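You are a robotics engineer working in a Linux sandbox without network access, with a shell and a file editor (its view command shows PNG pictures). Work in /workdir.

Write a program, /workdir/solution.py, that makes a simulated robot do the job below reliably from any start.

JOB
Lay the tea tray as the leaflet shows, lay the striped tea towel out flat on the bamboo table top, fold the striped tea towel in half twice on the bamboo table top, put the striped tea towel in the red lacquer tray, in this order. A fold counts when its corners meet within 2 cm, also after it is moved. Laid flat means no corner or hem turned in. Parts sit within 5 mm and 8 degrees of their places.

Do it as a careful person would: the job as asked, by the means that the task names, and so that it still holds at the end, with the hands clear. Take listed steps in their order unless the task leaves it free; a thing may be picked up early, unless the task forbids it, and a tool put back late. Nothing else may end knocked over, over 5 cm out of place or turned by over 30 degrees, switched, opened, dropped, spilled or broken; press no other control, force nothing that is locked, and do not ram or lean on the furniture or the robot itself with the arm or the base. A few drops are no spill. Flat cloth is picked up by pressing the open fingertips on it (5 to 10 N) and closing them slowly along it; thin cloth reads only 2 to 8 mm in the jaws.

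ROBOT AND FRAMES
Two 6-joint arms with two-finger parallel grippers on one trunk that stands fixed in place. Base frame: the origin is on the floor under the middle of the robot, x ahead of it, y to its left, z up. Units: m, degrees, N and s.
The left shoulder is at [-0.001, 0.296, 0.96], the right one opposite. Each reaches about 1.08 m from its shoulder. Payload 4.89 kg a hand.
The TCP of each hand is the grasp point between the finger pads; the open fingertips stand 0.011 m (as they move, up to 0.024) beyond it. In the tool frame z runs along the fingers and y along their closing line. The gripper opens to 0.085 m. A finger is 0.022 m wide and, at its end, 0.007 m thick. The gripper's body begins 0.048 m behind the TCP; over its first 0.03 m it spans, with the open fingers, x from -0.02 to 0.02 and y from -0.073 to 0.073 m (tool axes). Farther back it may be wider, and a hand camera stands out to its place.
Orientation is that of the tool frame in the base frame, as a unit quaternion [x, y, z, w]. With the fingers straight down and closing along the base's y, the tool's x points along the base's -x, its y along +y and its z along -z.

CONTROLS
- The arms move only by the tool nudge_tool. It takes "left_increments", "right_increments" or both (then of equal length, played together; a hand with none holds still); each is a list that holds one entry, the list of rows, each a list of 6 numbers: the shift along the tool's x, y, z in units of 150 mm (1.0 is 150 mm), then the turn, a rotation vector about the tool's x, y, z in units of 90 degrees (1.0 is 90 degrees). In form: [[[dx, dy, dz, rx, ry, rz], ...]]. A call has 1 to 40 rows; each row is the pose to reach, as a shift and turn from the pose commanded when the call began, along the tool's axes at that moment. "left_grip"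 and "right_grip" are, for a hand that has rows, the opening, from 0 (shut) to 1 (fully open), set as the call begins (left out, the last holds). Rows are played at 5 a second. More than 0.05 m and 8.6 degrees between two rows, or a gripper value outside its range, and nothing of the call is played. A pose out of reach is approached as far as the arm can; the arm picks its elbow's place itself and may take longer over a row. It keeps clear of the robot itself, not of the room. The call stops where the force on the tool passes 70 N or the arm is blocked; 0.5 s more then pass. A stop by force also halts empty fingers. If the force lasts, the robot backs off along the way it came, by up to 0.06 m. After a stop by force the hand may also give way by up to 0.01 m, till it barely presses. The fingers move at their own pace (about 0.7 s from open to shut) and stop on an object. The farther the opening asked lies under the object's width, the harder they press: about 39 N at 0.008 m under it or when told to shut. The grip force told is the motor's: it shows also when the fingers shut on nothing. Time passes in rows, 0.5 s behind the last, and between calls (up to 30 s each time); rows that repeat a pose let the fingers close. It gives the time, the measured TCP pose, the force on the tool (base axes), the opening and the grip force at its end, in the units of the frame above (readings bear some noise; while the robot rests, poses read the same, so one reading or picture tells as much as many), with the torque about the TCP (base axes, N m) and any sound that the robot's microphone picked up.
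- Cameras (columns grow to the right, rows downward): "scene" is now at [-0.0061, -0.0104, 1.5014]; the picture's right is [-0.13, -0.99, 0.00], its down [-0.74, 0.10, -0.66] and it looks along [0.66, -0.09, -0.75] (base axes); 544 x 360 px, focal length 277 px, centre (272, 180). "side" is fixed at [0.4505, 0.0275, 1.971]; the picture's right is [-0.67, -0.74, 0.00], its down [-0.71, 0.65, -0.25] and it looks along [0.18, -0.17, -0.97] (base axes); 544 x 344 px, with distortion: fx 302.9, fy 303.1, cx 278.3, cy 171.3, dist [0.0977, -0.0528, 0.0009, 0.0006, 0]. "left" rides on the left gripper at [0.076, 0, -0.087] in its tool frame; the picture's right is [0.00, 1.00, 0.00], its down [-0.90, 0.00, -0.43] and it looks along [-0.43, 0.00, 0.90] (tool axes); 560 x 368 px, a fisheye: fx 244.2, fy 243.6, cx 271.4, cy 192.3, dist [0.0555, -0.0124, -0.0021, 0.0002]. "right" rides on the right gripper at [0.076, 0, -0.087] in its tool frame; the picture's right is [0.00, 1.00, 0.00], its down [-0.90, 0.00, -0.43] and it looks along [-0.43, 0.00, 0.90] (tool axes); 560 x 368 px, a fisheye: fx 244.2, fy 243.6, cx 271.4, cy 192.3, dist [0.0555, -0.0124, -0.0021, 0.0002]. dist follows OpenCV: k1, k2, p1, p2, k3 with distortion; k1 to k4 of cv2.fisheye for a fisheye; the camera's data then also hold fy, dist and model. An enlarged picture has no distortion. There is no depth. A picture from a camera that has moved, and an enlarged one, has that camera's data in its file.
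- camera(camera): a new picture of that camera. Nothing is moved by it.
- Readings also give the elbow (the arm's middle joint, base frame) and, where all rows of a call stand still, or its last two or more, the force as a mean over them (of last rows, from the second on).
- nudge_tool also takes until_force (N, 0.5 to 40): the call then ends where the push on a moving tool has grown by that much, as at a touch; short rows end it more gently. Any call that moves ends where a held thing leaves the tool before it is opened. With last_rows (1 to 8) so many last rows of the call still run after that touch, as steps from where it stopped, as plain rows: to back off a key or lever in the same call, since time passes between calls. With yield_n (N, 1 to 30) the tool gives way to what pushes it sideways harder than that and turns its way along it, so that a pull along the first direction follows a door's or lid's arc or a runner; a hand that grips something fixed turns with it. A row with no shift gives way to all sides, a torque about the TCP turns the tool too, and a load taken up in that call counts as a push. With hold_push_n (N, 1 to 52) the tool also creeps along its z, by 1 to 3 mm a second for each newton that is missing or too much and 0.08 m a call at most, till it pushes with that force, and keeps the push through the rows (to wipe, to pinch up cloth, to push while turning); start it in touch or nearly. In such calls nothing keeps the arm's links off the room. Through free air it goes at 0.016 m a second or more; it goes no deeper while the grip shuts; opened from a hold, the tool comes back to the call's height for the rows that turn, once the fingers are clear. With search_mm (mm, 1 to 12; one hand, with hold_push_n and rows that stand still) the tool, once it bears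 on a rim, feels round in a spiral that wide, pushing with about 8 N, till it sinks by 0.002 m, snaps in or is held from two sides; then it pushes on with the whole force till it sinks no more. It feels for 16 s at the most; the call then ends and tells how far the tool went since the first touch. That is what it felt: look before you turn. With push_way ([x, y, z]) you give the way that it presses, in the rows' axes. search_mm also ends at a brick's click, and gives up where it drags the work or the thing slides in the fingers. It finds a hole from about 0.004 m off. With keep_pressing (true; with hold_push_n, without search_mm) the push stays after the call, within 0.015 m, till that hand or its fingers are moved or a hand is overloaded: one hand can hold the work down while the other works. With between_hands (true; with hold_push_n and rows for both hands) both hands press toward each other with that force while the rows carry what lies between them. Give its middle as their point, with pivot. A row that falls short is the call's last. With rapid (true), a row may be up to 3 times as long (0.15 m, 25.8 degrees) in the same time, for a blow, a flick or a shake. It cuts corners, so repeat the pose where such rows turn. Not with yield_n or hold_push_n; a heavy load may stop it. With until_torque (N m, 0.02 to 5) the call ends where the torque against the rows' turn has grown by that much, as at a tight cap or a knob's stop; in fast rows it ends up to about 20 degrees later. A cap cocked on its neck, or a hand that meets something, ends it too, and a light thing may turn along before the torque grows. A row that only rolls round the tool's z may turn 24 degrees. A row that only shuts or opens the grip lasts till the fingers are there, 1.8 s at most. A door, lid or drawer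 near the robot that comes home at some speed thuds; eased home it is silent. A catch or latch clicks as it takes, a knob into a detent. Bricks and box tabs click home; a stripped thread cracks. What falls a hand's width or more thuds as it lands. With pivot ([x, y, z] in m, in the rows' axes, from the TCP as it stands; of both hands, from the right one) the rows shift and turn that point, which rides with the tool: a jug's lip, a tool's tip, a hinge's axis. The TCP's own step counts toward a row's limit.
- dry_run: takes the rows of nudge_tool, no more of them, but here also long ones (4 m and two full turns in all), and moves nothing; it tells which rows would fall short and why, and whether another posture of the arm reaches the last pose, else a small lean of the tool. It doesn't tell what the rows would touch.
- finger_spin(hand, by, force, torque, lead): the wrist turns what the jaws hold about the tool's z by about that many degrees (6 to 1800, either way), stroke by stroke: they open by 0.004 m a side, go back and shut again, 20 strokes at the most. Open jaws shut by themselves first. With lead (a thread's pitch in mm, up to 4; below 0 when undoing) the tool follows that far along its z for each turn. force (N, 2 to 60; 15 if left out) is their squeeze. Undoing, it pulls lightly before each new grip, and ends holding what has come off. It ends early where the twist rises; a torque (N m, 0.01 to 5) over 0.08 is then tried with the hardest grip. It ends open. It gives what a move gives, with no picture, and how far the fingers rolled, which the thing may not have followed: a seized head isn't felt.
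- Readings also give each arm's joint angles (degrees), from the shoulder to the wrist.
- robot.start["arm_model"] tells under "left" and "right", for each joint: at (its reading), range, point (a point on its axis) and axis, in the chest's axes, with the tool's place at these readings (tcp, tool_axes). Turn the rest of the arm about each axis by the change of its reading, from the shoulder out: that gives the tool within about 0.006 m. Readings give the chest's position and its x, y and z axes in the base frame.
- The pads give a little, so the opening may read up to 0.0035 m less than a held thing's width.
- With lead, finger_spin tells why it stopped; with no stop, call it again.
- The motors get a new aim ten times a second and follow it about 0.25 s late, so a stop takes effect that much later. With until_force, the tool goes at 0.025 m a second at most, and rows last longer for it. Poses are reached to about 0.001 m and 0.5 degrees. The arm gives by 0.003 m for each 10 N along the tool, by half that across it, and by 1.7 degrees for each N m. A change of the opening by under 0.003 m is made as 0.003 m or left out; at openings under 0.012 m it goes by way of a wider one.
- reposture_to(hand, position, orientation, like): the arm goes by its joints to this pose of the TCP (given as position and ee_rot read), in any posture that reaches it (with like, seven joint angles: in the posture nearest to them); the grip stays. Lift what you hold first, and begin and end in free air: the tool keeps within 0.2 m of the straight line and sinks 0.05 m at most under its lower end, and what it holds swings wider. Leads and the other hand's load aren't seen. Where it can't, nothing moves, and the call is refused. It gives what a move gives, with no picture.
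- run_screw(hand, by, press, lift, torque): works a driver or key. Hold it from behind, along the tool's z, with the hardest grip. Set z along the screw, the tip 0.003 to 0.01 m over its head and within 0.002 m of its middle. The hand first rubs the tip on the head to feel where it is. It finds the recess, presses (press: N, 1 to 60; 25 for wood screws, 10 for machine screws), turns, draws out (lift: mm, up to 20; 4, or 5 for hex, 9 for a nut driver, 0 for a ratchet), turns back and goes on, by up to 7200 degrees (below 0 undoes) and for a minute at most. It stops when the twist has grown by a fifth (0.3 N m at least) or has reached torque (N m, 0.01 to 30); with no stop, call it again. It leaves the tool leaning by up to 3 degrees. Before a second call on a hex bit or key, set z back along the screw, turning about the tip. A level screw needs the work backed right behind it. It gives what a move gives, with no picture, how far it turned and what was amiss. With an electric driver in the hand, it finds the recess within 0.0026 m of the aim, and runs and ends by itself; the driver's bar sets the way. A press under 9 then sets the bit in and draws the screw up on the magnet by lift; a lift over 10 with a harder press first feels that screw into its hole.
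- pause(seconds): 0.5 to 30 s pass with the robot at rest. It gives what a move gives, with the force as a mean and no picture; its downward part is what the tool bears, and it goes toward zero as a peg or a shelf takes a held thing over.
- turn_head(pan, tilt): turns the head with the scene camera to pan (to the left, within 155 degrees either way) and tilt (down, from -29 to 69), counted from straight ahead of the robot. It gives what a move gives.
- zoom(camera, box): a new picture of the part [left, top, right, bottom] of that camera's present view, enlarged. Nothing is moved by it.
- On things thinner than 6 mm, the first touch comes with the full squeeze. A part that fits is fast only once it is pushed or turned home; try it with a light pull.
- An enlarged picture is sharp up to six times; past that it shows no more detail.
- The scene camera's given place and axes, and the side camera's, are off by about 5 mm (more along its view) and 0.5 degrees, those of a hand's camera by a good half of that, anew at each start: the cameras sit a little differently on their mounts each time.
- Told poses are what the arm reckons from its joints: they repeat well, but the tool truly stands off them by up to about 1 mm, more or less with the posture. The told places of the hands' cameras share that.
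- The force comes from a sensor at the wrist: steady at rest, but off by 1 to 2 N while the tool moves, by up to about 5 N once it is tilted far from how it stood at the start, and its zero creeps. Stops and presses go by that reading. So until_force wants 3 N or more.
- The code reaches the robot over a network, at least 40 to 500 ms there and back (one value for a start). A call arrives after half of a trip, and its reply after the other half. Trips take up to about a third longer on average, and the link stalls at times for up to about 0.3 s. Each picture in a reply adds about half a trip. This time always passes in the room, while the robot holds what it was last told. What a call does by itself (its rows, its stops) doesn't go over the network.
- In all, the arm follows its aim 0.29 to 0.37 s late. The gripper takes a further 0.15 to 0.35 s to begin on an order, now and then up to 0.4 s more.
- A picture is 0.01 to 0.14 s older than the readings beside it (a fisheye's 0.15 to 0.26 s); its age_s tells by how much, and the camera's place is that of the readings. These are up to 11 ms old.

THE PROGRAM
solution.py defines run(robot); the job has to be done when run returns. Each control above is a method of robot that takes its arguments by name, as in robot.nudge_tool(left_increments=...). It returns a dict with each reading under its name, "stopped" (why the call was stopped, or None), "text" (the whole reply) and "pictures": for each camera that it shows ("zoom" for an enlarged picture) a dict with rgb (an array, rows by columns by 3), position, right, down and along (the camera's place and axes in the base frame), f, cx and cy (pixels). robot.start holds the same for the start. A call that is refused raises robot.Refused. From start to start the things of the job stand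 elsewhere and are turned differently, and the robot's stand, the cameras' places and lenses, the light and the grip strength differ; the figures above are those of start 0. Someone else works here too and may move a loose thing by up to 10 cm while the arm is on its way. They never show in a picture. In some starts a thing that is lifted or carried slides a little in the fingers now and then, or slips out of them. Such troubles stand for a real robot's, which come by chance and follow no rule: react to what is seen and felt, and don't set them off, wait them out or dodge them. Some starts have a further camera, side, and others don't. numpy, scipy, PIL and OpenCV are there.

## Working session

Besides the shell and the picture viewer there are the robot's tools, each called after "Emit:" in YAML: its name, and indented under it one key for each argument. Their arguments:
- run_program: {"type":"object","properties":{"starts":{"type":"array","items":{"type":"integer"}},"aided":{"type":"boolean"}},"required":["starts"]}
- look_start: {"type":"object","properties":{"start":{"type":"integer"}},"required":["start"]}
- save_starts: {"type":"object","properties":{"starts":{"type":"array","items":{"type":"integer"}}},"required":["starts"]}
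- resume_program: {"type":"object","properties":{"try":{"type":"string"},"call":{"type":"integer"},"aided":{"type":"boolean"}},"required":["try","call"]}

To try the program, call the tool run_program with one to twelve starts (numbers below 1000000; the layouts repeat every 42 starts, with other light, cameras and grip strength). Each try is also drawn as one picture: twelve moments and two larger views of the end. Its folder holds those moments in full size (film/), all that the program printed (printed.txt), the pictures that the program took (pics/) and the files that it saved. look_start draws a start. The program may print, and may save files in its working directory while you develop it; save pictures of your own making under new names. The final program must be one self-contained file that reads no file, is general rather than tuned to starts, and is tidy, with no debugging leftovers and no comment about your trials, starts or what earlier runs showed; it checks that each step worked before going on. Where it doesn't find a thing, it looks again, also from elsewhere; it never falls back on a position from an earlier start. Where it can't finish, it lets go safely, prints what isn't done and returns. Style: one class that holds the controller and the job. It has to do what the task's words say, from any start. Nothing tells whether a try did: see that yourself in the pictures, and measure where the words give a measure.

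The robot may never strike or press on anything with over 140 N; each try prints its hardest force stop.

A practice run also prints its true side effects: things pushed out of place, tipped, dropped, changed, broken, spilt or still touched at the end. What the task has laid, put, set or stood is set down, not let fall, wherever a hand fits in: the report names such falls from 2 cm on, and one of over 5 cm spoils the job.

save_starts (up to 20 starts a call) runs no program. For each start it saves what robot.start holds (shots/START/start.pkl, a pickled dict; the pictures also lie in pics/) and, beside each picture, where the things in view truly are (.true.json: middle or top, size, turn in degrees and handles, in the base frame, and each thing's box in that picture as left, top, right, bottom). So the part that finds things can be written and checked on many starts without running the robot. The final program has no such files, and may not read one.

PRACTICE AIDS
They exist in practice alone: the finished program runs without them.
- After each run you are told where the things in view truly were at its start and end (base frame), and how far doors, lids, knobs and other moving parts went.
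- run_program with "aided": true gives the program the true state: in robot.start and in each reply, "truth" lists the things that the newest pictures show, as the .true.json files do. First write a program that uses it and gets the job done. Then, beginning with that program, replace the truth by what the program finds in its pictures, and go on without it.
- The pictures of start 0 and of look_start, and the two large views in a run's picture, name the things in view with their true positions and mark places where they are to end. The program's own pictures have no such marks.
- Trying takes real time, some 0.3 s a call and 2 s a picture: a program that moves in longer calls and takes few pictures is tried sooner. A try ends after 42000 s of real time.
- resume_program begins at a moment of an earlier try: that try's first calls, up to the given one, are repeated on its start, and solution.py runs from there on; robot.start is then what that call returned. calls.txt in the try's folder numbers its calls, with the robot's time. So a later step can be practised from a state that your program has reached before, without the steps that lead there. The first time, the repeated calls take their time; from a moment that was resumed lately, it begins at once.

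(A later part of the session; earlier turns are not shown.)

View /workdir/view/m.jpg

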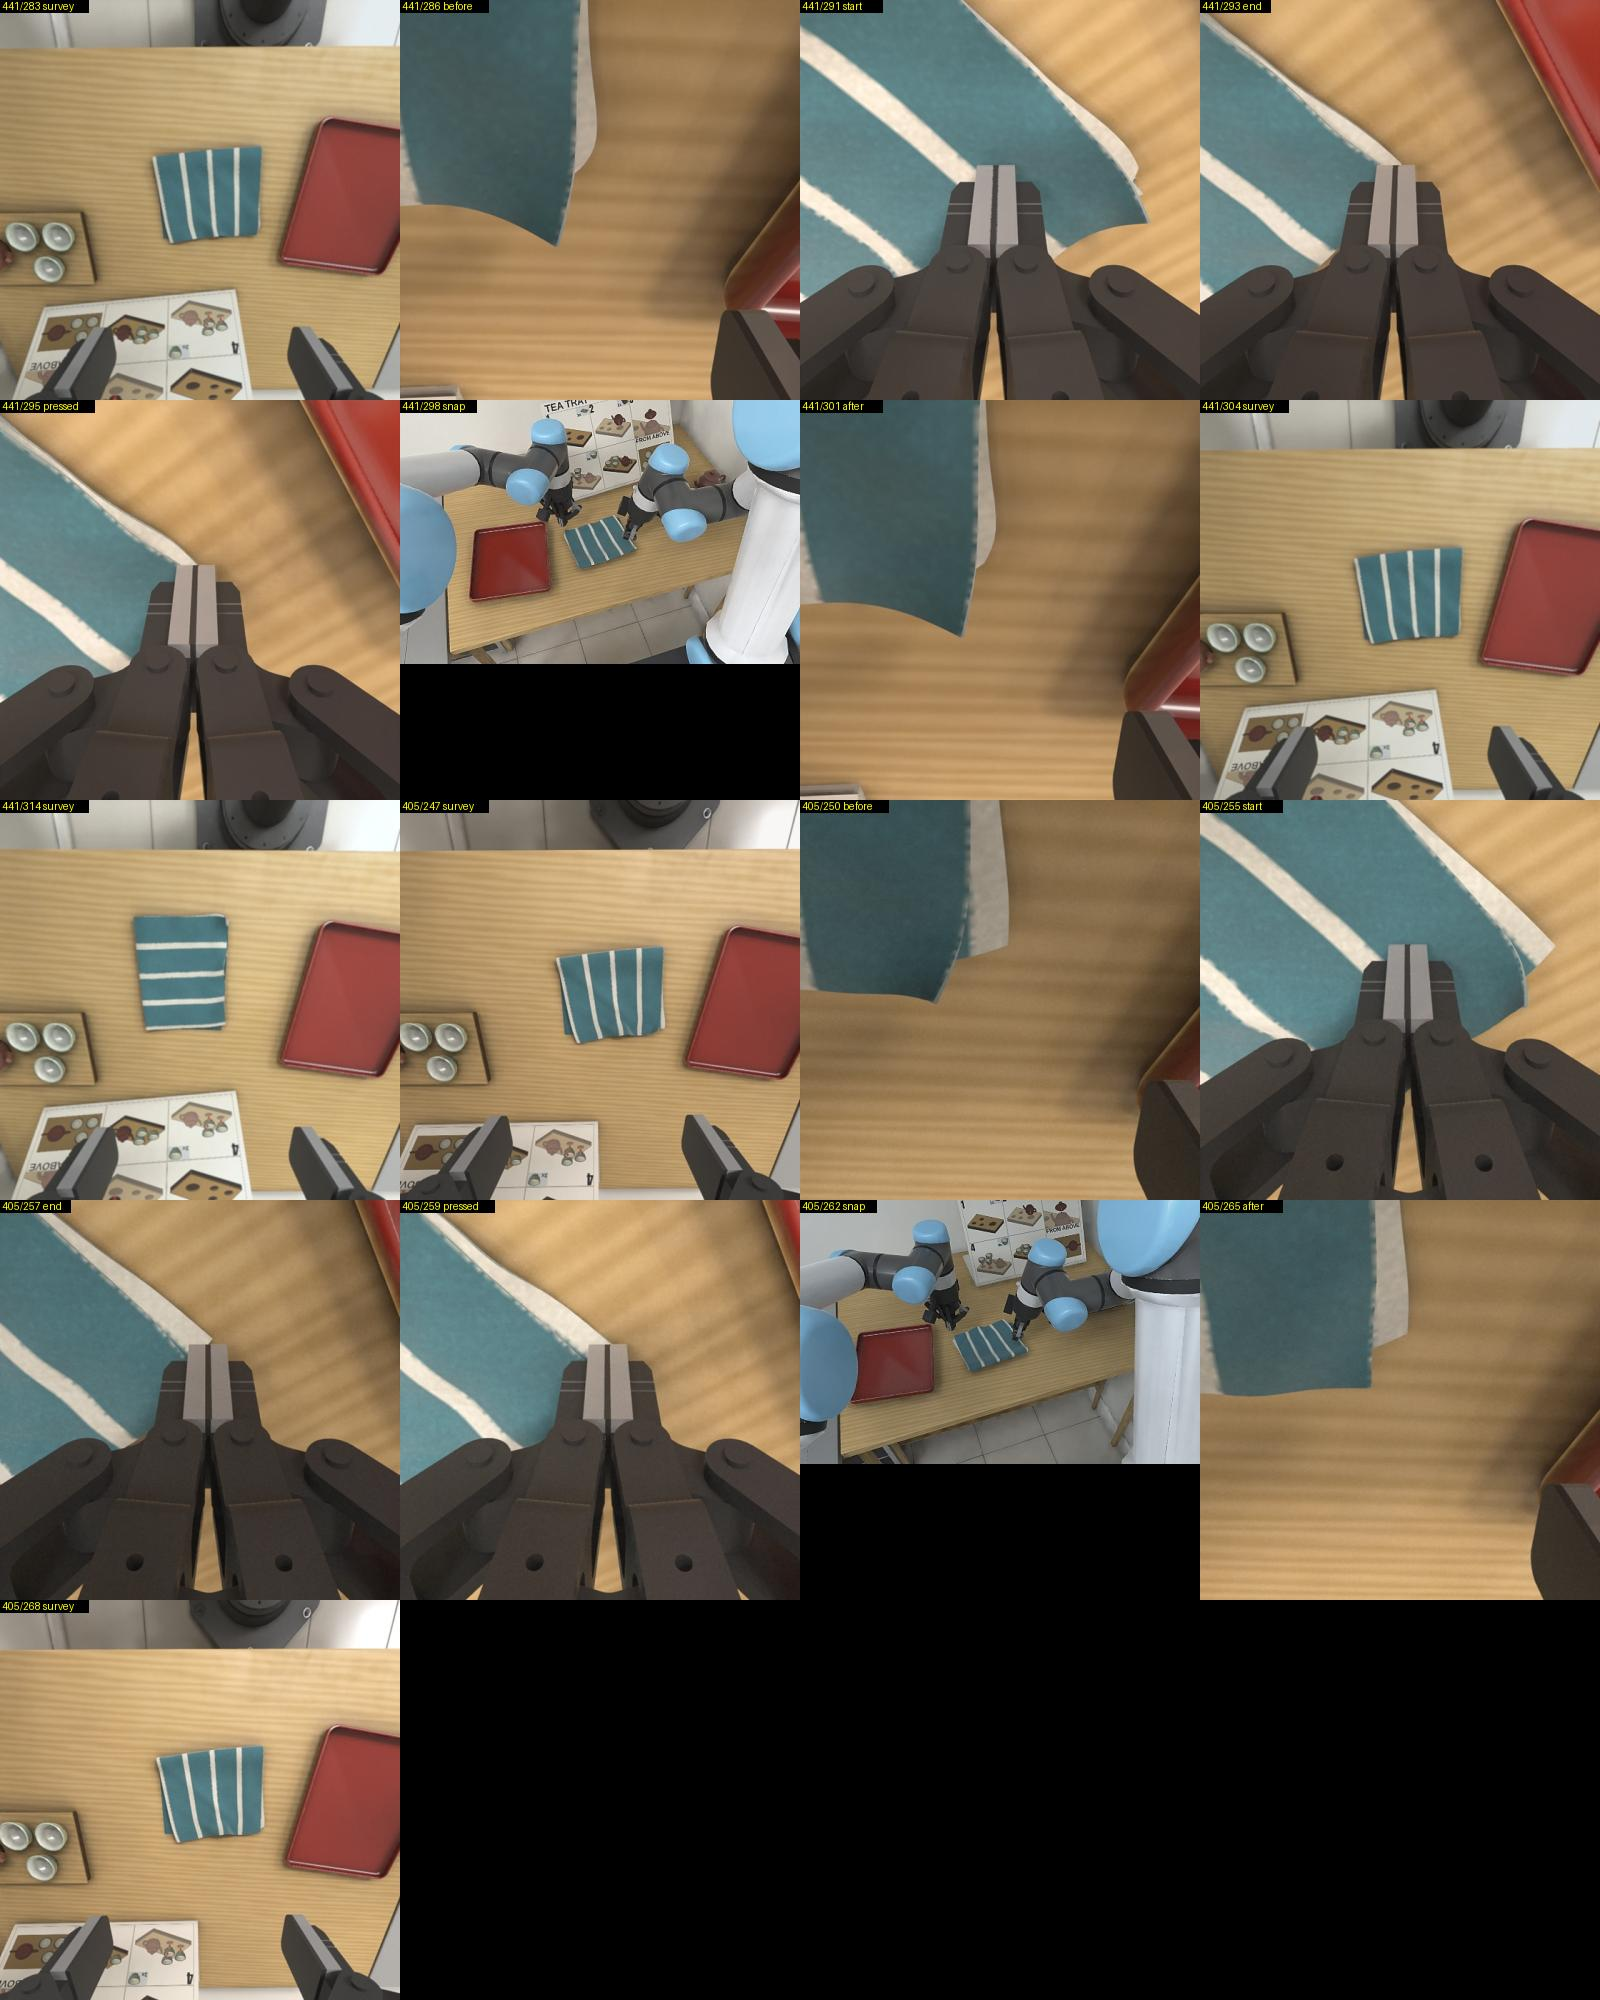

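```bash
cd /workdir; ls; wc -l src/*.py; cat dev/e29.py; cat dev/mk.sh
```

```text
dev
pics
runs
shots
solution.py
solution_070.py
src
src_033
src_035
src_042
src_044
src_051
src_052
src_059
src_064
src_065
src_066
src_067
src_068
src_069
start0
view
   76 src/00_head.py
  144 src/10_geom.py
  155 src/20_vision.py
  197 src/25_teavision.py
  190 src/30_clothvision.py
  158 src/40_ctrl.py
  319 src/50_tea.py
  524 src/60_cloth.py
    4 src/90_run.py
 1767 total
def side(s,spot,tag):
    old,s.tag=s.tag,tag
    s.rest('right')
    s.travel({'left':s.leaned('left',vec(spot[0]+.0,spot[1]-.02,TABLE+.04),0,(25,0))},TABLE+.09,grip=OPEN)
    s.look('left',vec(spot,TABLE+.008),.045); s.tag=old; s.cloth(tag)
def smooth(s,sheet):
    k=2; hand,other=HANDS
    outward = unit(unit(sheet[k] - sheet[k - 1]) + unit(sheet[k] - sheet[k - 3]))
    corner = s.leaned(hand, vec(sheet[k], TABLE + 0.008), wrap(heading(outward) + 90, 180), opening=0)
    start, end = (corner - pose(vec(inside * outward, 0)) for inside in (0.052, 0.006))
    pin = s.leaned(other, vec(sheet[k - 2] + 0.04 * outward, TABLE + 0.005), -60 * SIDE[other], 15*outward, opening=0)
    s.log('gap',s.gap_between({hand:start,other:pin}))
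    s.hover({hand: start, other: pin}, 0)
    s.press({other: pin}, 7, keep_pressing=True)
    s.go(hand, start, speed=0.04, hold=2); peek(s,'start',[hand],.06)
    s.go(hand, end, speed=0.02, hold=1); peek(s,'end',[hand],.06)
    s.set_grip([hand], None, hold=6, hold_push_n=6); peek(s,'pressed',[hand],.06)
    s.ease_off(HANDS); s.snap('off')
def run(robot):
    global S, checkpoint
    s=S=resumed(robot); checkpoint=lambda *a:None
    try:
        sheet=fit_sheet(s.survey())[0]; s.cloth('before'); meet(s,'before'); side(s,sheet[2],'before')
        smooth(s,sheet); meet(s,'after'); side(s,sheet[2],'after')
        sheet=s.folded(QUARTERED[::-1]); s.put_in_tray(sheet); meet(s,'end')
    except Exception: print(traceback.format_exc())
cd /workdir; cat src/[0-8]*.py dev/debug.py dev/hooks.py $1 > solution.py; python3 -c "import ast;ast.parse(open('solution.py').read())"
```

```bash
cd /workdir; cat src/60_cloth.py
```

```text
    # ---------------------------------------------------------------- handling cloth

    def rest(self, hand):
        spot = vec(self.front + 0.05, self.wall + 0.54 + 0.35 * SIDE[hand], 1.0)
        if norm(self.tip(hand) - spot) > 0.03:
            self.travel({hand: self.leaned(hand, spot)})

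    def look_down(self, centre, height, radius):
        """An enlarged picture of a spot on the table, from the right camera that high over it."""
        self.rest("left")
        spot = vec(centre[0] + 0.076 - 0.1 * height, centre[1], TABLE + height - 0.1)
        self.travel({"right": self.leaned("right", spot)}, TABLE + 0.11, grip=OPEN)
        return self.look("right", vec(centre, TABLE), radius)

    def survey(self):
        """The towel as it lies; if it isn't on the free strip, it is sought round about."""
        for x, y in ((0.2, 0.03), (0.25, 0.22), (0.3, -0.15), (0.1, 0.1)):
            centre = vec(self.front + x, self.lane + y)
            view = towel_view(self.look_down(centre, 0.47, 0.31), centre, 0.31, self.front, self.back)
            if covered(view) > 0.08:
                return view
        raise RuntimeError("the towel was not found")

    def find_red_tray(self):
        """Finds the red tray, and the middle of the free strip between it and the tea tray."""
        for x, y in ((0.22, 0.68), (0.15, 0.66), (0.3, 0.68), (0.22, 0.6)):
            centre = vec(self.front + x, self.wall + y)
            found = find_red_tray(self.look_down(centre, 0.45, 0.31), centre)
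            if found:
                middle, turn = self.red_tray = found
                self.lane = (self.tray[1] + TRAY_HALF[0] + middle[1] - np.abs(towards(90 - turn)) @ RED_TRAY / 2) / 2
                return found
        raise RuntimeError("the red tray was not found")

    def obstacles(self):
        """How high things stand that the fingers must keep off; beyond the table's edge they can't press."""
        points = map_points()
        rim = np.abs(depth_in(self.red_tray, points) - 0.003) < 0.003
        low = np.maximum(RED_RIM * rim, 0.004 * (points[..., 0] < self.front - 0.012))
        return widened(np.maximum(self.fixtures(), TABLE + low), 0.007)

    def pinch_pose(self, hand, spot, ridge, yaw=0.0, tilt=0.0, opening=PINCH, askew=0):
        """The pose that pinches up a ridge with that heading, as near to a yaw and a tilt as can be, or None."""
        ground, yaw = self.obstacles(), yaw + wrap(ridge - yaw, 180)
        swept = np.vstack([hand_hull(width) for width in np.linspace(0, opening, 3)])
        changes = [(turn, more) for turn in range(-askew, askew + 1, 15) for more in range(-40, 41, 10)
                   if abs(tilt + more) < 46 and abs(yaw + turn) < 170]
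        for turn, more in sorted(changes, key=lambda change: np.hypot(1.5 * change[0], change[1])):
            lean = towards(yaw + turn) * (tilt + more)
            place = spot + towards(ridge) * 0.012 * abs(turn) / 45 + 0.008 * unit(lean)
            p = tip_pose(vec(place, TABLE + 0.002), yaw + turn, lean, opening)
            hull = p[:3] + swept @ axes(p).T
            if (hull[:, 2] > map_height(ground, hull)).all() and self.possible(hand, above(p, 0.03), opening):
                return p
        return None

    def corner_pose(self, hand, tip, along, inward, yaw):
        """The pose that pinches a ridge along one hem of a corner, or else in some other way."""
        for ridge, across in ((along, inward), (inward, along)):
            p = self.pinch_pose(hand, tip + 0.018 * ridge + 0.03 * across, heading(ridge), yaw)
            if p is not None:
                return p
        return self.end_pose(hand, tip, unit(along + inward), yaw)

    def end_pose(self, hand, tip, inward, yaw):
        """The pose that gathers up an end of the towel, whatever its shape."""
        return self.pinch_pose(hand, tip + 0.028 * inward, heading(inward), yaw, 10, askew=45)

    def can_take(self, poses):
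        return all(p is not None for p in poses.values()) and self.gap_between(poses) > 0.015

    def hover(self, poses, opening):
        if any(p is None for p in poses.values()):
            raise RuntimeError("the towel lies where the fingers can't get at it")
        self.travel({h: above(p, 0.03) for h, p in poses.items()}, TABLE + 0.1, grip=opening)

    def press(self, poses, force, **how):
        self.move({h: [above(p, 0.002)] for h, p in poses.items()}, speed=0.05)
        self.set_grip(poses, None, hold=6, hold_push_n=force, **how)

    def lift_off(self, hands, by=0.05 * Z, speed=0.1):
        self.move({h: [self.in_reach(h, self.shifted(h, by))] for h in hands}, speed)

    def ease_off(self, hands):
        """Lifts fingertips that have pressed on cloth, slowly, so that it doesn't cling to them."""
        self.lift_off(hands, 0.014 * Z, speed=0.007)
        self.lift_off(hands, 0.03 * Z)

    def let_go(self, hands):
        self.set_grip(hands, 0.05, hold=4)
        self.lift_off(hands)

    def pinch(self, poses, opening=PINCH):
        """Presses the open fingertips on the cloth, shuts them along it and lifts it a little.
        A hand that gets none tries again; if one loses it, it is laid back."""
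        self.hover(poses, opening)
        empty = poses
        for _ in range(2):
            self.press(empty, 8)
            self.set_grip(empty, 0, hold=5, hold_push_n=8)
            empty = {h: p for h, p in empty.items() if h not in self.holding()}
            if not empty:
                self.lift_off(poses, speed=0.12)
                break
            self.move({h: [above(p, 0.012)] for h, p in empty.items()}, speed=0.05, hold=1)
            self.set_grip(empty, opening, hold=3)
        if set(poses) <= set(self.holding()):
            return
        self.move({h: [above(p, 0.012)] for h, p in poses.items()}, speed=0.05, hold=1)
        self.let_go(poses)
        raise RuntimeError("the fingers got no hold of the towel")

    def holding(self):
        return [h for h in HANDS if 0.0008 < self.opening(h) < 0.018]

    def carry(self, paths, speed=0.2, **how):
        stopped = self.move(paths, speed, **how)
        if set(paths) - set(self.holding()):
            raise RuntimeError("the towel has left the fingers")
        if stopped and "until_force" not in how:
            raise RuntimeError(f"the towel was held up ({stopped})")

    def side_by_side(self, track, span, yaws):
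        return {h: [self.leaned(h, spot + SIDE[h] * span / 2 * Y, yaws[h], opening=0) for spot in track] for h in HANDS}

    def hang_taut(self, spot, longest, yaws):
        """Lifts the towel between both hands and draws it taut; tells how far apart they then are."""
        apart = self.tip("left") - self.tip("right")
        span = np.clip(norm(apart), 0.14, longest) - 0.015
        halfway = (apart + span * Y) / 2
        bulge = pose((span * unit(halfway) - halfway) / 2)
        self.carry({h: [(self.at(h) + end) / 2 + SIDE[h] * bulge, end]
                    for h, (end,) in self.side_by_side([spot], span, yaws).items()}, hold=2)
        self.carry(self.side_by_side([spot], longest, yaws), speed=0.008 + (longest - span) / 25, until_force=3.5)
        return self.tip("left")[1] - self.tip("right")[1] - 0.005

    def put_towel_down(self):
        """Lays whatever hangs in the fingers in a streak on the free strip, and lets go."""
        hands = self.holding()
        if not hands:
            return
        for hand in set(HANDS) - set(hands):
            self.let_go([hand])
            self.rest(hand)
        middle = np.mean([self.tip(h) for h in hands], axis=0)
        depth = min(0.26, 0.71 - self.front) if "left" in hands else 0.26
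        streak = -vec(depth, STREAK[hands[0]] if len(hands) == 1 else 0, 0)
        end = vec(self.front + 0.11, self.lane + 0.56 * streak[1], TABLE + 0.015)
        track = laying_track(end, unit(streak), norm(streak), 0)
        lifted = [vec(spot[:2], TABLE + (0.48 if len(hands) == 1 else 0.35)) for spot in (middle, track[0])]
        self.move({h: [self.leaned(h, spot + (self.tip(h) - middle) * (1, 1, 0), self.at(h)[3], opening=0)
                       for spot in (*lifted, *track)] for h in hands}, speed=0.15)
        self.let_go(hands)

    def recover(self, trouble):
        """Frees the hands after a step has failed, and looks for the red tray unless the towel hides it."""
        print(f"Taking the towel anew: {trouble}.")
        self.put_towel_down()
        with contextlib.suppress(RuntimeError):
            self.find_red_tray()

    # ---------------------------------------------------------------- spreading the towel

    def spread_towel(self, lying):
        """Looks at the towel and works on it, again and again till it lies flat; gives its corners."""
        done = [lying]
        for _ in range(30):
            view = self.survey()
            sheet = lies_as(view, TOWEL, 0.012, 0.035)
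            gaps = np.zeros(4) if sheet is None else corner_gaps(view, sheet)
            curled = np.flatnonzero(gaps > (max(0.0077, 0.0005 * len(done)) if done[-1] == "stroked" else CURLED))
            if sheet is not None and len(curled) == 0:
                return sheet
            try:
                if done[-1] == "doubled":
                    self.put_leaflet_back(view)
                if len(curled) and done[-1] != "stroked":
                    done.append("stroked")
                    for k in curled:
                        self.stroke_out(sheet, k, gaps[k])
                else:
                    done.append(self.open_further(view, done, turn_over=len(curled) > 0))
            except RuntimeError as trouble:
                done.append("shaken")
                self.recover(trouble)
        raise RuntimeError("the towel would not lie flat")

    def put_leaflet_back(self, view):
        """If the towel has dragged the leaflet into the free strip, pushes its foot back to where it stood."""
        paper = view["points"][view["paper"] & (view["points"][..., 1] > self.lane - 0.13)]
        if paper[:, 0].min(initial=np.inf) > self.back - 0.025:
            return
        foot = paper[paper[:, 0].argmin()]
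        start, end = (self.leaned("right", vec(x, foot[1] - 0.025, TABLE + 0.006), opening=0)
                      for x in (foot[0] - 0.03, self.back - 0.008))
        self.hover({"right": start}, 0)
        self.go("right", start, end, until_force=8)
        self.lift_off(["right"], 0.04 * (Z - X))

    def open_further(self, view, done, turn_over):
        """Takes the towel by the best hold that it offers and lays it anew; tells how it was laid.
        The edge that trailed last is the cleanest; taken by its near edge, the towel is drawn in face down."""
        drawn = done[-1] == "drawn"
        ends = edge_ends(view, -X if drawn or turn_over else X) if lies_open(view) else None
        whole = ends and norm(ends["left"][0] - ends["right"][0]) > TOWEL[1] - (0.05 if drawn else 0.025)
        if whole and drawn:
            self.lay_flat(self.take_edge(ends))
            return "flat"
        if whole and done[-5:].count("flat") < 2:
            yaws = self.take_edge(ends)
        else:
            yaws = done[-1] == "doubled" and self.take_short_edge(view)
        if yaws:
            self.draw_over_edge(yaws)
            return "drawn"
        if done[-1] == "doubled":
            ends_free = covered(view) > 0.56 and done[-2] != "doubled"
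        else:
            ends_free = (done[-1] in ("heaped", "drawn") or done[-4:] == 2 * ["shaken", "trailed"]
                         or extent(view) > (0.38 if done[-1] == "folded" else 0.34))
        if ends_free and self.take_ends(view, slant=(0, 0.15, -0.15)[done.count("doubled") % 3]):
            self.lay_doubled()
            return "doubled"
        trailed = done[-1] in ("doubled", "shaken")
        if trailed:
            self.take_outermost(view, 45 if done[-1] == "shaken" else 90 * (-1) ** len(done), 0.01)
        else:
            self.take_top_layer(view)
        self.put_towel_down()
        return "trailed" if trailed else "shaken"

    def take_outermost(self, view, way, inset):
        """Pinches the towel with one hand, as far out toward a heading as can be, that far inside its outline."""
        depth = VIEW_STEP * ndimage.distance_transform_edt(view["towel"])
        cloth = view["points"][depth > min(inset, 0.8 * depth.max())][:, :2]
        for spot in cloth[np.argsort(-cloth @ towards(way))][::150]:
            hand = "left" if spot[1] > self.lane + (0.23 if spot[0] < self.front + 0.15 else 0.15) else "right"
            p = self.pinch_pose(hand, spot, way, askew=90)
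            if p is not None:
                self.rest(OTHER[hand])
                self.pinch({hand: p})
                return hand
        raise RuntimeError("the towel lies where it can't be pinched")

    def take_top_layer(self, view):
        """Pinches one layer alone if it can, so that the folds fall open when it is lifted."""
        for way in (135, 45, -45) if covered(view) > 0.4 else (45, 135, -45):
            if self.holding():
                self.let_go(self.holding())
            if self.opening(self.take_outermost(view, way, 0.035)) < 0.0028:
                return

    def take_ends(self, view, slant):
        """Pinches two ends of the towel that lie far apart, whatever its shape; tells whether it could.
        The slant favours one diagonal, so that a hem that was caught doubled hangs free the next time."""
        line, own = outline(view)
        line = line[own & (line[:, 0] > self.front + 0.015)]
        if len(line) == 0:
            return False
        pairs = [{h: end_of(view, line, SIDE[h] * towards(way)) for h in HANDS} for way in range(30, 166, 15)]
        spans = np.array([ends["left"][0] - ends["right"][0] for ends in pairs])
        for k in np.argsort(slant * spans[:, 0] - norm(spans), kind="stable"):
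            turn = wrap(heading(spans[k]) - 90)
            poses = {h: self.end_pose(h, *pairs[k][h], np.clip(turn - 75 * SIDE[h], -100, 100)) for h in HANDS}
            if abs(turn) < 95 and self.can_take(poses):
                self.pinch(poses)
                return True
        return False

    def lay_doubled(self):
        """Lays the towel down doubled along the line between the hands, so that a corner trails."""
        yaws, depth = {h: -90 * SIDE[h] for h in HANDS}, TOWEL.prod() / norm(TOWEL)
        track = laying_track(vec(self.front + 0.07, self.lane, TABLE + 0.015), -X, depth, 0.05)
        span = self.hang_taut(track[0] + (-0.08, 0.06, 0.07), norm(TOWEL) - 0.05, yaws)
        # A wide span passes left of the tea tray, and ends right of a red tray that stands near the edge.
        back = np.interp(self.red_tray[0][0] - self.front, (0.22, 0.26), (2, 1))
        aside = max(span / 2 - 0.16, 0) * (1 - back * LAYING ** 2)
        self.carry(self.side_by_side(track + np.outer(aside, Y), span, yaws), speed=0.15)
        self.let_go(HANDS)

    def take_short_edge(self, view):
        """Pinches a corner and the far end of its short edge; gives the yaws that square it up, or None."""
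        for hand, tip, along, inward, end in short_edges(view):
            turn = wrap(-90 * SIDE[hand] - heading(along))
            yaws = {h: np.clip(-45 * SIDE[h] - turn, -70, 70) for h in HANDS}
            poses = {hand: self.corner_pose(hand, tip, inward, along, yaws[hand]),
                     OTHER[hand]: self.end_pose(OTHER[hand], *end, yaws[OTHER[hand]])}
            if abs(turn) < 110 and self.can_take(poses):
                self.pinch(poses)
                return {h: np.clip(p[3] + turn, -140, 140) for h, p in poses.items()}
        return None

    def take_edge(self, ends):
        """Pinches both corners of an edge; gives the hands' yaws that square it up."""
        poses = {h: self.corner_pose(h, *end, -89 * SIDE[h]) for h, end in ends.items()}
        self.pinch(poses)
        return {h: poses[h][3] + wrap(-90 * SIDE[h] - heading(end[1])) for h, end in ends.items()}

    def draw_over_edge(self, yaws):
        """Lets the towel hang in front of the table and draws it in over the edge, which smooths it."""
        edge = vec(self.front, self.lane, TABLE)
        span = self.hang_taut(edge + (0.1, 0, 0.37), TOWEL[1] - 0.03, yaws)
        track = edge + [(-0.05, 0, 0.36), (-0.05, 0, 0.15), (0.06, 0, 0.04), (0.2, 0, 0.025), (0.345, 0, 0.015)]
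        self.carry(self.side_by_side(track, span, yaws), speed=0.15)
        self.let_go(HANDS)

    def lay_flat(self, yaws):
        """Lays the towel out toward the robot, lets the held hem unroll over the table's edge and slides it in."""
        edge = vec(self.front, self.lane, TABLE)
        track = [*laying_track(edge + (0.04, 0, 0.02), -X, 0.3, 0.04), edge + (-0.008, 0, 0.018)]
        span = self.hang_taut(edge + (0.25, 0, 0.36), TOWEL[1] - 0.03, yaws)
        self.carry(self.side_by_side([track[0] + 0.03 * Z], span, yaws), speed=0.12, hold=3)
        self.carry(self.side_by_side(track, span, yaws), speed=0.15, hold=1)
        self.let_go(HANDS)
        poses = {h: self.leaned(h, edge + (0.34, 0.11 * SIDE[h], 0.001), -60 * SIDE[h], opening=0) - pose(0.09 * X)
                 for h in HANDS}
        self.hover(poses, 0)
        self.press(poses, 5)
        room = min(0.08, self.back - self.front - 0.318)
        self.move({h: [self.shifted(h, room * X)] for h in HANDS}, speed=0.05, hold=2, hold_push_n=5)
        self.ease_off(HANDS)

    def stroke_out(self, sheet, k, gap):
        """Strokes a curled corner outward with the shut fingertips, while the other hand holds the towel down."""
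        hand, other = HANDS if k > 1 else HANDS[::-1]
        outward = unit(unit(sheet[k] - sheet[k - 1]) + unit(sheet[k] - sheet[k - 3]))
        corner = self.leaned(hand, vec(sheet[k], TABLE + 0.0045), wrap(heading(outward) + 90, 180), opening=0)
        start, end = (corner - pose(vec(inside * outward, 0)) for inside in (0.022 + 2 * gap, 0.006))
        pin = self.leaned(other, vec(sheet[k - 2] + 0.06 * outward, TABLE + 0.001), -60 * SIDE[other], opening=0)
        self.hover({hand: start, other: pin}, 0)
        self.press({other: pin}, 7, keep_pressing=True)
        self.go(hand, start, speed=0.04, hold=2)
        self.go(hand, end, speed=0.02, hold=1)
        self.set_grip([hand], None, hold=6, hold_push_n=6)
        self.ease_off(HANDS)

    # ---------------------------------------------------------------- folding the towel

    def first_fold(self, sheet):
        """Pinches the towel at both ends of its middle line and lifts it till the halves hang together.
        They are drawn in over the table's edge, behind fingertips that lean like a brush."""
        ends = {"left": sheet[2:].mean(0) + (0.003, 0), "right": sheet[:2].mean(0) + (0.0025, 0)}
        ridge = unit(ends["left"] - ends["right"])
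        self.pinch({h: self.pinch_pose(h, ends[h] - 0.02 * SIDE[h] * ridge, heading(ridge), -90 * SIDE[h], 0, CREASE)
                    for h in HANDS}, CREASE)
        span, edge = norm(self.tip("left") - self.tip("right")) - 0.001, vec(self.front, self.lane, TABLE)
        track = ((0.18, 0.19, 0), (-0.06, 0.2, 0), (-0.06, 0.08, 0), (0.04, 0.035, 10), (0.12, 0.02, 25), (0.2, 0.006, BRUSH))
        paths = {h: [self.leaned(h, edge + (x, SIDE[h] * span / 2, z), -90 * SIDE[h], -lean * X[:2], 0)
                     for x, z, lean in track] for h in HANDS}
        self.carry({h: path[:2] for h, path in paths.items()}, speed=0.12, hold=3)
        self.carry({h: path[2:] for h, path in paths.items()}, speed=0.1)
        self.slip_off(HANDS, 0.03 * (Z + X))
        return self.folded(HALVED)

    def slide(self, spot, yaw, track):
        """Presses open fingertips on the towel at a spot, and leads them through places and turns.
        They hold it best when they stand upright."""
        track = np.vstack([vec(spot, 0), track])
        for hand, tilt in (("left", 0), ("right", 0), ("left", 10), ("left", 20)):
            path = [tip_pose(vec(x, y, TABLE + 0.005), yaw + turn, tilt * towards(yaw + turn), OPEN)
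                    for x, y, turn in track]
            if all(self.possible(hand, above(p, 0.03)) for p in path):
                break
        self.rest(OTHER[hand])
        self.hover({hand: path[0]}, OPEN)
        self.press({hand: path[0]}, 9)
        sunk = self.at(hand)[2] - path[0][2]
        self.go(hand, *(above(p, sunk) for p in path[1:]), speed=0.05, turn=25, hold=1, hold_push_n=9)
        self.ease_off([hand])

    def turn_to_edge(self, sheet, size, sense, side):
        """Gives the folded towel a quarter turn, and slides it till its near end juts over the table's edge.
        Yields its corners when it lies so; if that end is missed, it is slid there anew."""
        turn = 90 + 92 * sense - heading(sheet[2:].sum(0) - sheet[:2].sum(0))
        lengths = norm(sheet[[2, 3]] - sheet[[1, 0]])[::-sense, None]
        track = ((0.16, self.lane, 0.33), (0.18, self.lane, 0.67), (0.17, side, 1))
        self.slide(sheet.mean(0), -25 - 45 * sense, [(self.front + x, y, share * turn) for x, y, share in track])
        sheet = self.folded(size, slack=0.03)
        for tolerance in (0.005, 0.007, 0.01, 0.013):
            end, turn = sheet[[0, 3]].mean(0), -heading(sheet[1] + sheet[2] - sheet[0] - sheet[3])
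            self.slide(end + 0.07 * towards(-turn), -turn, [(self.front + 0.069 - JUT, side, turn)])
            sheet = self.jutting(size, lengths)
            if np.abs(sheet[[0, 3], 0] + JUT - self.front).max() < tolerance:
                yield sheet
                sheet = self.jutting(size, lengths)
        raise RuntimeError("the towel's end could not be taken at the table's edge")

    def jutting(self, size, lengths):
        """The towel's corners at the table's edge. The near ones droop, so they are reckoned from the far ones."""
        sheet = self.folded(size, slack=0.04, blunt=0.04)
        sheet[[0, 3]] = sheet[[1, 2]] + lengths * unit(sheet[0] + sheet[3] - sheet[1] - sheet[2])
        return sheet

    def scoop_poses(self, hand, widest, side, best, leaning, lower=-1):
        """The poses that lead the lower finger down beside a jutting corner, under it, and up with it."""
        for lean, way in [(leaning - less, best - SIDE[hand] * off) for less in (0, 5) for off in range(0, 19, 2)]:
            # A hand that has to lean over the table keeps its knuckle above it.
            poses, deepest = [], -0.01 if abs(way) > 92 else -np.inf
            for inside, height, share in SCOOPING:
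                spot, opening = vec(self.front, side - inside * SIDE[hand], TABLE + max(height, deepest)), share * widest
                p = pose(spot, way + 90 * lower, lean * towards(way))
                p = p - pose(axes(p) @ (0, lower * opening / 2, fingertip(opening)))
                hull = p[:3] + hand_hull(opening) @ axes(p).T
                lowest = hull[hull[:, 2] < TABLE + 0.003]
                poses.append(p + pose((self.front - 0.002 - lowest[:, 0].max()) * X))
            if all(self.possible(hand, p, PINCH) for p in [above(poses[0], 0.06), *poses]):
                return poses
        raise RuntimeError(f"the {hand} hand can't reach under the towel's end")

    def scoop(self, corners, widest):
        """Takes jutting corners by their faces, and tells whether it got them all.
        One hand shuts before the other, which might else draw the cloth out of it."""
        poses = {h: self.scoop_poses(h, widest, *how) for h, how in corners.items()}
        self.travel({h: way[0] for h, way in poses.items()}, TABLE + 0.1, grip=widest)
        for hands, stage in [(poses, k) for k in range(1, 6)] + [([h], k) for h in poses for k in (6, 7)]:
            step, share = {h: [poses[h][stage]] for h in hands}, SCOOPING[stage][2]
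            # Cloth that settles between the closing fingers may stop a move once.
            if all(self.move(step, 0.05, grip=share * widest, hold=1 if share else 3) for _ in range(2)):
                raise RuntimeError("a hand was stopped at the table's edge")
        if set(poses) <= set(self.holding()):
            return True
        self.move({h: [way[3], way[0]] for h, way in poses.items()}, 0.03, grip=widest)
        return False

    def second_fold(self, sheet, skew):
        """Takes one end of the towel by its corners and turns it over like a page.
        The skew is how much longer one diagonal of the flat towel was; the outermost corner is then another one."""
        for sheet in self.turn_to_edge(sheet, HALVED[::-1], -1, self.lane + 0.04):
            corners = {"left": sheet[3] - (0, 0.006), "right": sheet[0]}
            if self.scoop({h: (corner[1], *SCOOP[h]) for h, corner in corners.items()}, 0.066):
                break
        half, paths = (self.tip("left")[1] - self.tip("right")[1]) / 2 - 0.001, {}
        for hand, (way, lean) in SCOOP.items():
            start = self.tip(hand) - 0.003 * SIDE[hand] * Y
            end = vec(sheet[1:3].mean(0) + SIDE[hand] * half * unit(sheet[2] - sheet[1]), TABLE + 0.006)
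            end[:2] += corners[hand][0] - start[0] + 0.006 + 0.45 * skew, -0.0025
            held, last = vec(way - 90, lean * towards(way)), vec(TURNED[hand], 0, -BRUSH * SIDE[hand])
            paths[hand] = [self.leaned(hand, start + share * (end - start) + (0, -SIDE[hand] * slack, height), yaw, lean, 0)
                           for share, height, rolled, slack, flatter in PAGE
                           for yaw, *lean in [held + rolled * (last - held) - flatter * SIDE[hand] * Z]]
        self.carry(paths, speed=0.1, hold=1)
        self.set_grip(HANDS, 0.02, hold=4)
        self.move({h: [self.shifted(h, (0, 0.032 * SIDE[h], 0.008))] for h in HANDS}, speed=0.05)
        return self.folded(QUARTERED[::-1])

    def slip_off(self, hands, by):
        """Opens the fingers just enough to leave a fold lying, and draws them away."""
        self.move({h: [self.shifted(h, 0.007 * Z)] for h in hands}, speed=0.01, grip=0.022, hold=4)
        self.lift_off(hands, by, speed=0.06)

    def folded(self, size, **tolerances):
        sheet = lies_as(self.survey(), size, **tolerances)
        if sheet is None:
            raise RuntimeError("the fold came out uneven")
        return sheet

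    def put_in_tray(self, sheet):
        """Takes the folded towel where its corners meet and draws it low over the rim, so that it never hangs.
        It trails like a cart, and so comes square in the tray at the end of a pull along the diagonal."""
        for sheet in self.turn_to_edge(sheet, QUARTERED, 1, self.lane):
            self.find_red_tray()
            self.rest("right")
            if self.scoop({"left": (sheet[3, 1], -45, 40, 1)}, OPEN):
                break
        middle, turn = self.red_tray
        yaw, goal = self.at("left")[3], vec(middle, TABLE) + rot(Z, turn) @ (0.05, 0.068, 0.013)
        spots, swings = min((trailing_track(self.tip("left"), goal, turn + way) for way in range(38, 58, 2)),
                            key=lambda track: abs(track[1][-1] - turn + 87))
        path = [self.leaned("left", spot, yaw + swing, BRUSH * towards(yaw + swing - 90), 0)
                for spot, swing in zip(spots, swings)]
        self.carry({"left": path}, speed=0.06, turn=25, hold=1)
        self.slip_off(["left"], vec(0.025 * towards(turn + 45), 0.035))
        self.settle_in_tray()

    def settle_in_tray(self):
        """Sees that the towel lies folded within the tray, and slides it to the middle if it hangs over the rim."""
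        for _ in range(3):
            middle = self.red_tray[0]
            pic = self.look_down(middle - (0, 0.08), 0.45, 0.25)
            view = towel_view(pic, middle, 0.2, self.front, height=RED_FLOOR + 0.004)
            sheet = lies_as(view, QUARTERED[::-1], blunt=(0.013, 0.013, 0.0085, 0.013), over=(0.007, 0.012))
            if sheet is None:
                break
            middle, turn = self.red_tray = find_red_tray(pic, middle) or self.find_red_tray()
            if depth_in(self.red_tray, sheet).min() > -0.003:
                return
            spin = turn + 90 - heading(sheet[2:].sum(0) - sheet[:2].sum(0))
            self.slide(sheet.mean(0), 0, [vec(middle + 0.008 * unit(middle - sheet.mean(0)), spin)])
        raise RuntimeError("the towel came to lie untidily in the tray")

    # ---------------------------------------------------------------- the job

    def put_towel_away(self):
        self.find_red_tray()
        for lying in ["heaped"] + 9 * ["folded"]:
            try:
                flat = self.spread_towel(lying)
                skew = norm(flat[0] - flat[2]) - norm(flat[1] - flat[3])
                return self.put_in_tray(self.second_fold(self.first_fold(flat), skew))
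            except RuntimeError as trouble:
                self.recover(trouble)
            if self.now["time_s"] > PATIENCE:
                break
        raise RuntimeError("the towel would not stay neatly folded")

    def work(self):
        """Does the steps in their order; where one can't be finished, lets go and says what isn't done."""
        steps = (("finding the table and the tea tray", self.find_workplace, self.put_part_down),
                 ("laying the tea tray", self.lay_tea_tray, self.put_part_down),
                 ("spreading and folding the towel into the red tray", self.put_towel_away, self.put_towel_down),
                 ("seeing that the tea tray is still laid", self.lay_tea_tray, self.put_part_down))
        troubles = (RuntimeError, self.robot.Refused)
        for number, (_, step, let_go) in enumerate(steps):
            try:
                step()
            except troubles as trouble:
                print(f"Stopped, as {trouble}. Not done: {'; '.join(name for name, _, _ in steps[number:])}.")
                with contextlib.suppress(*troubles):
                    let_go()
                break
        for hand in HANDS if self.tray is not None else ():
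            with contextlib.suppress(*troubles):
                self.rest(hand)
```

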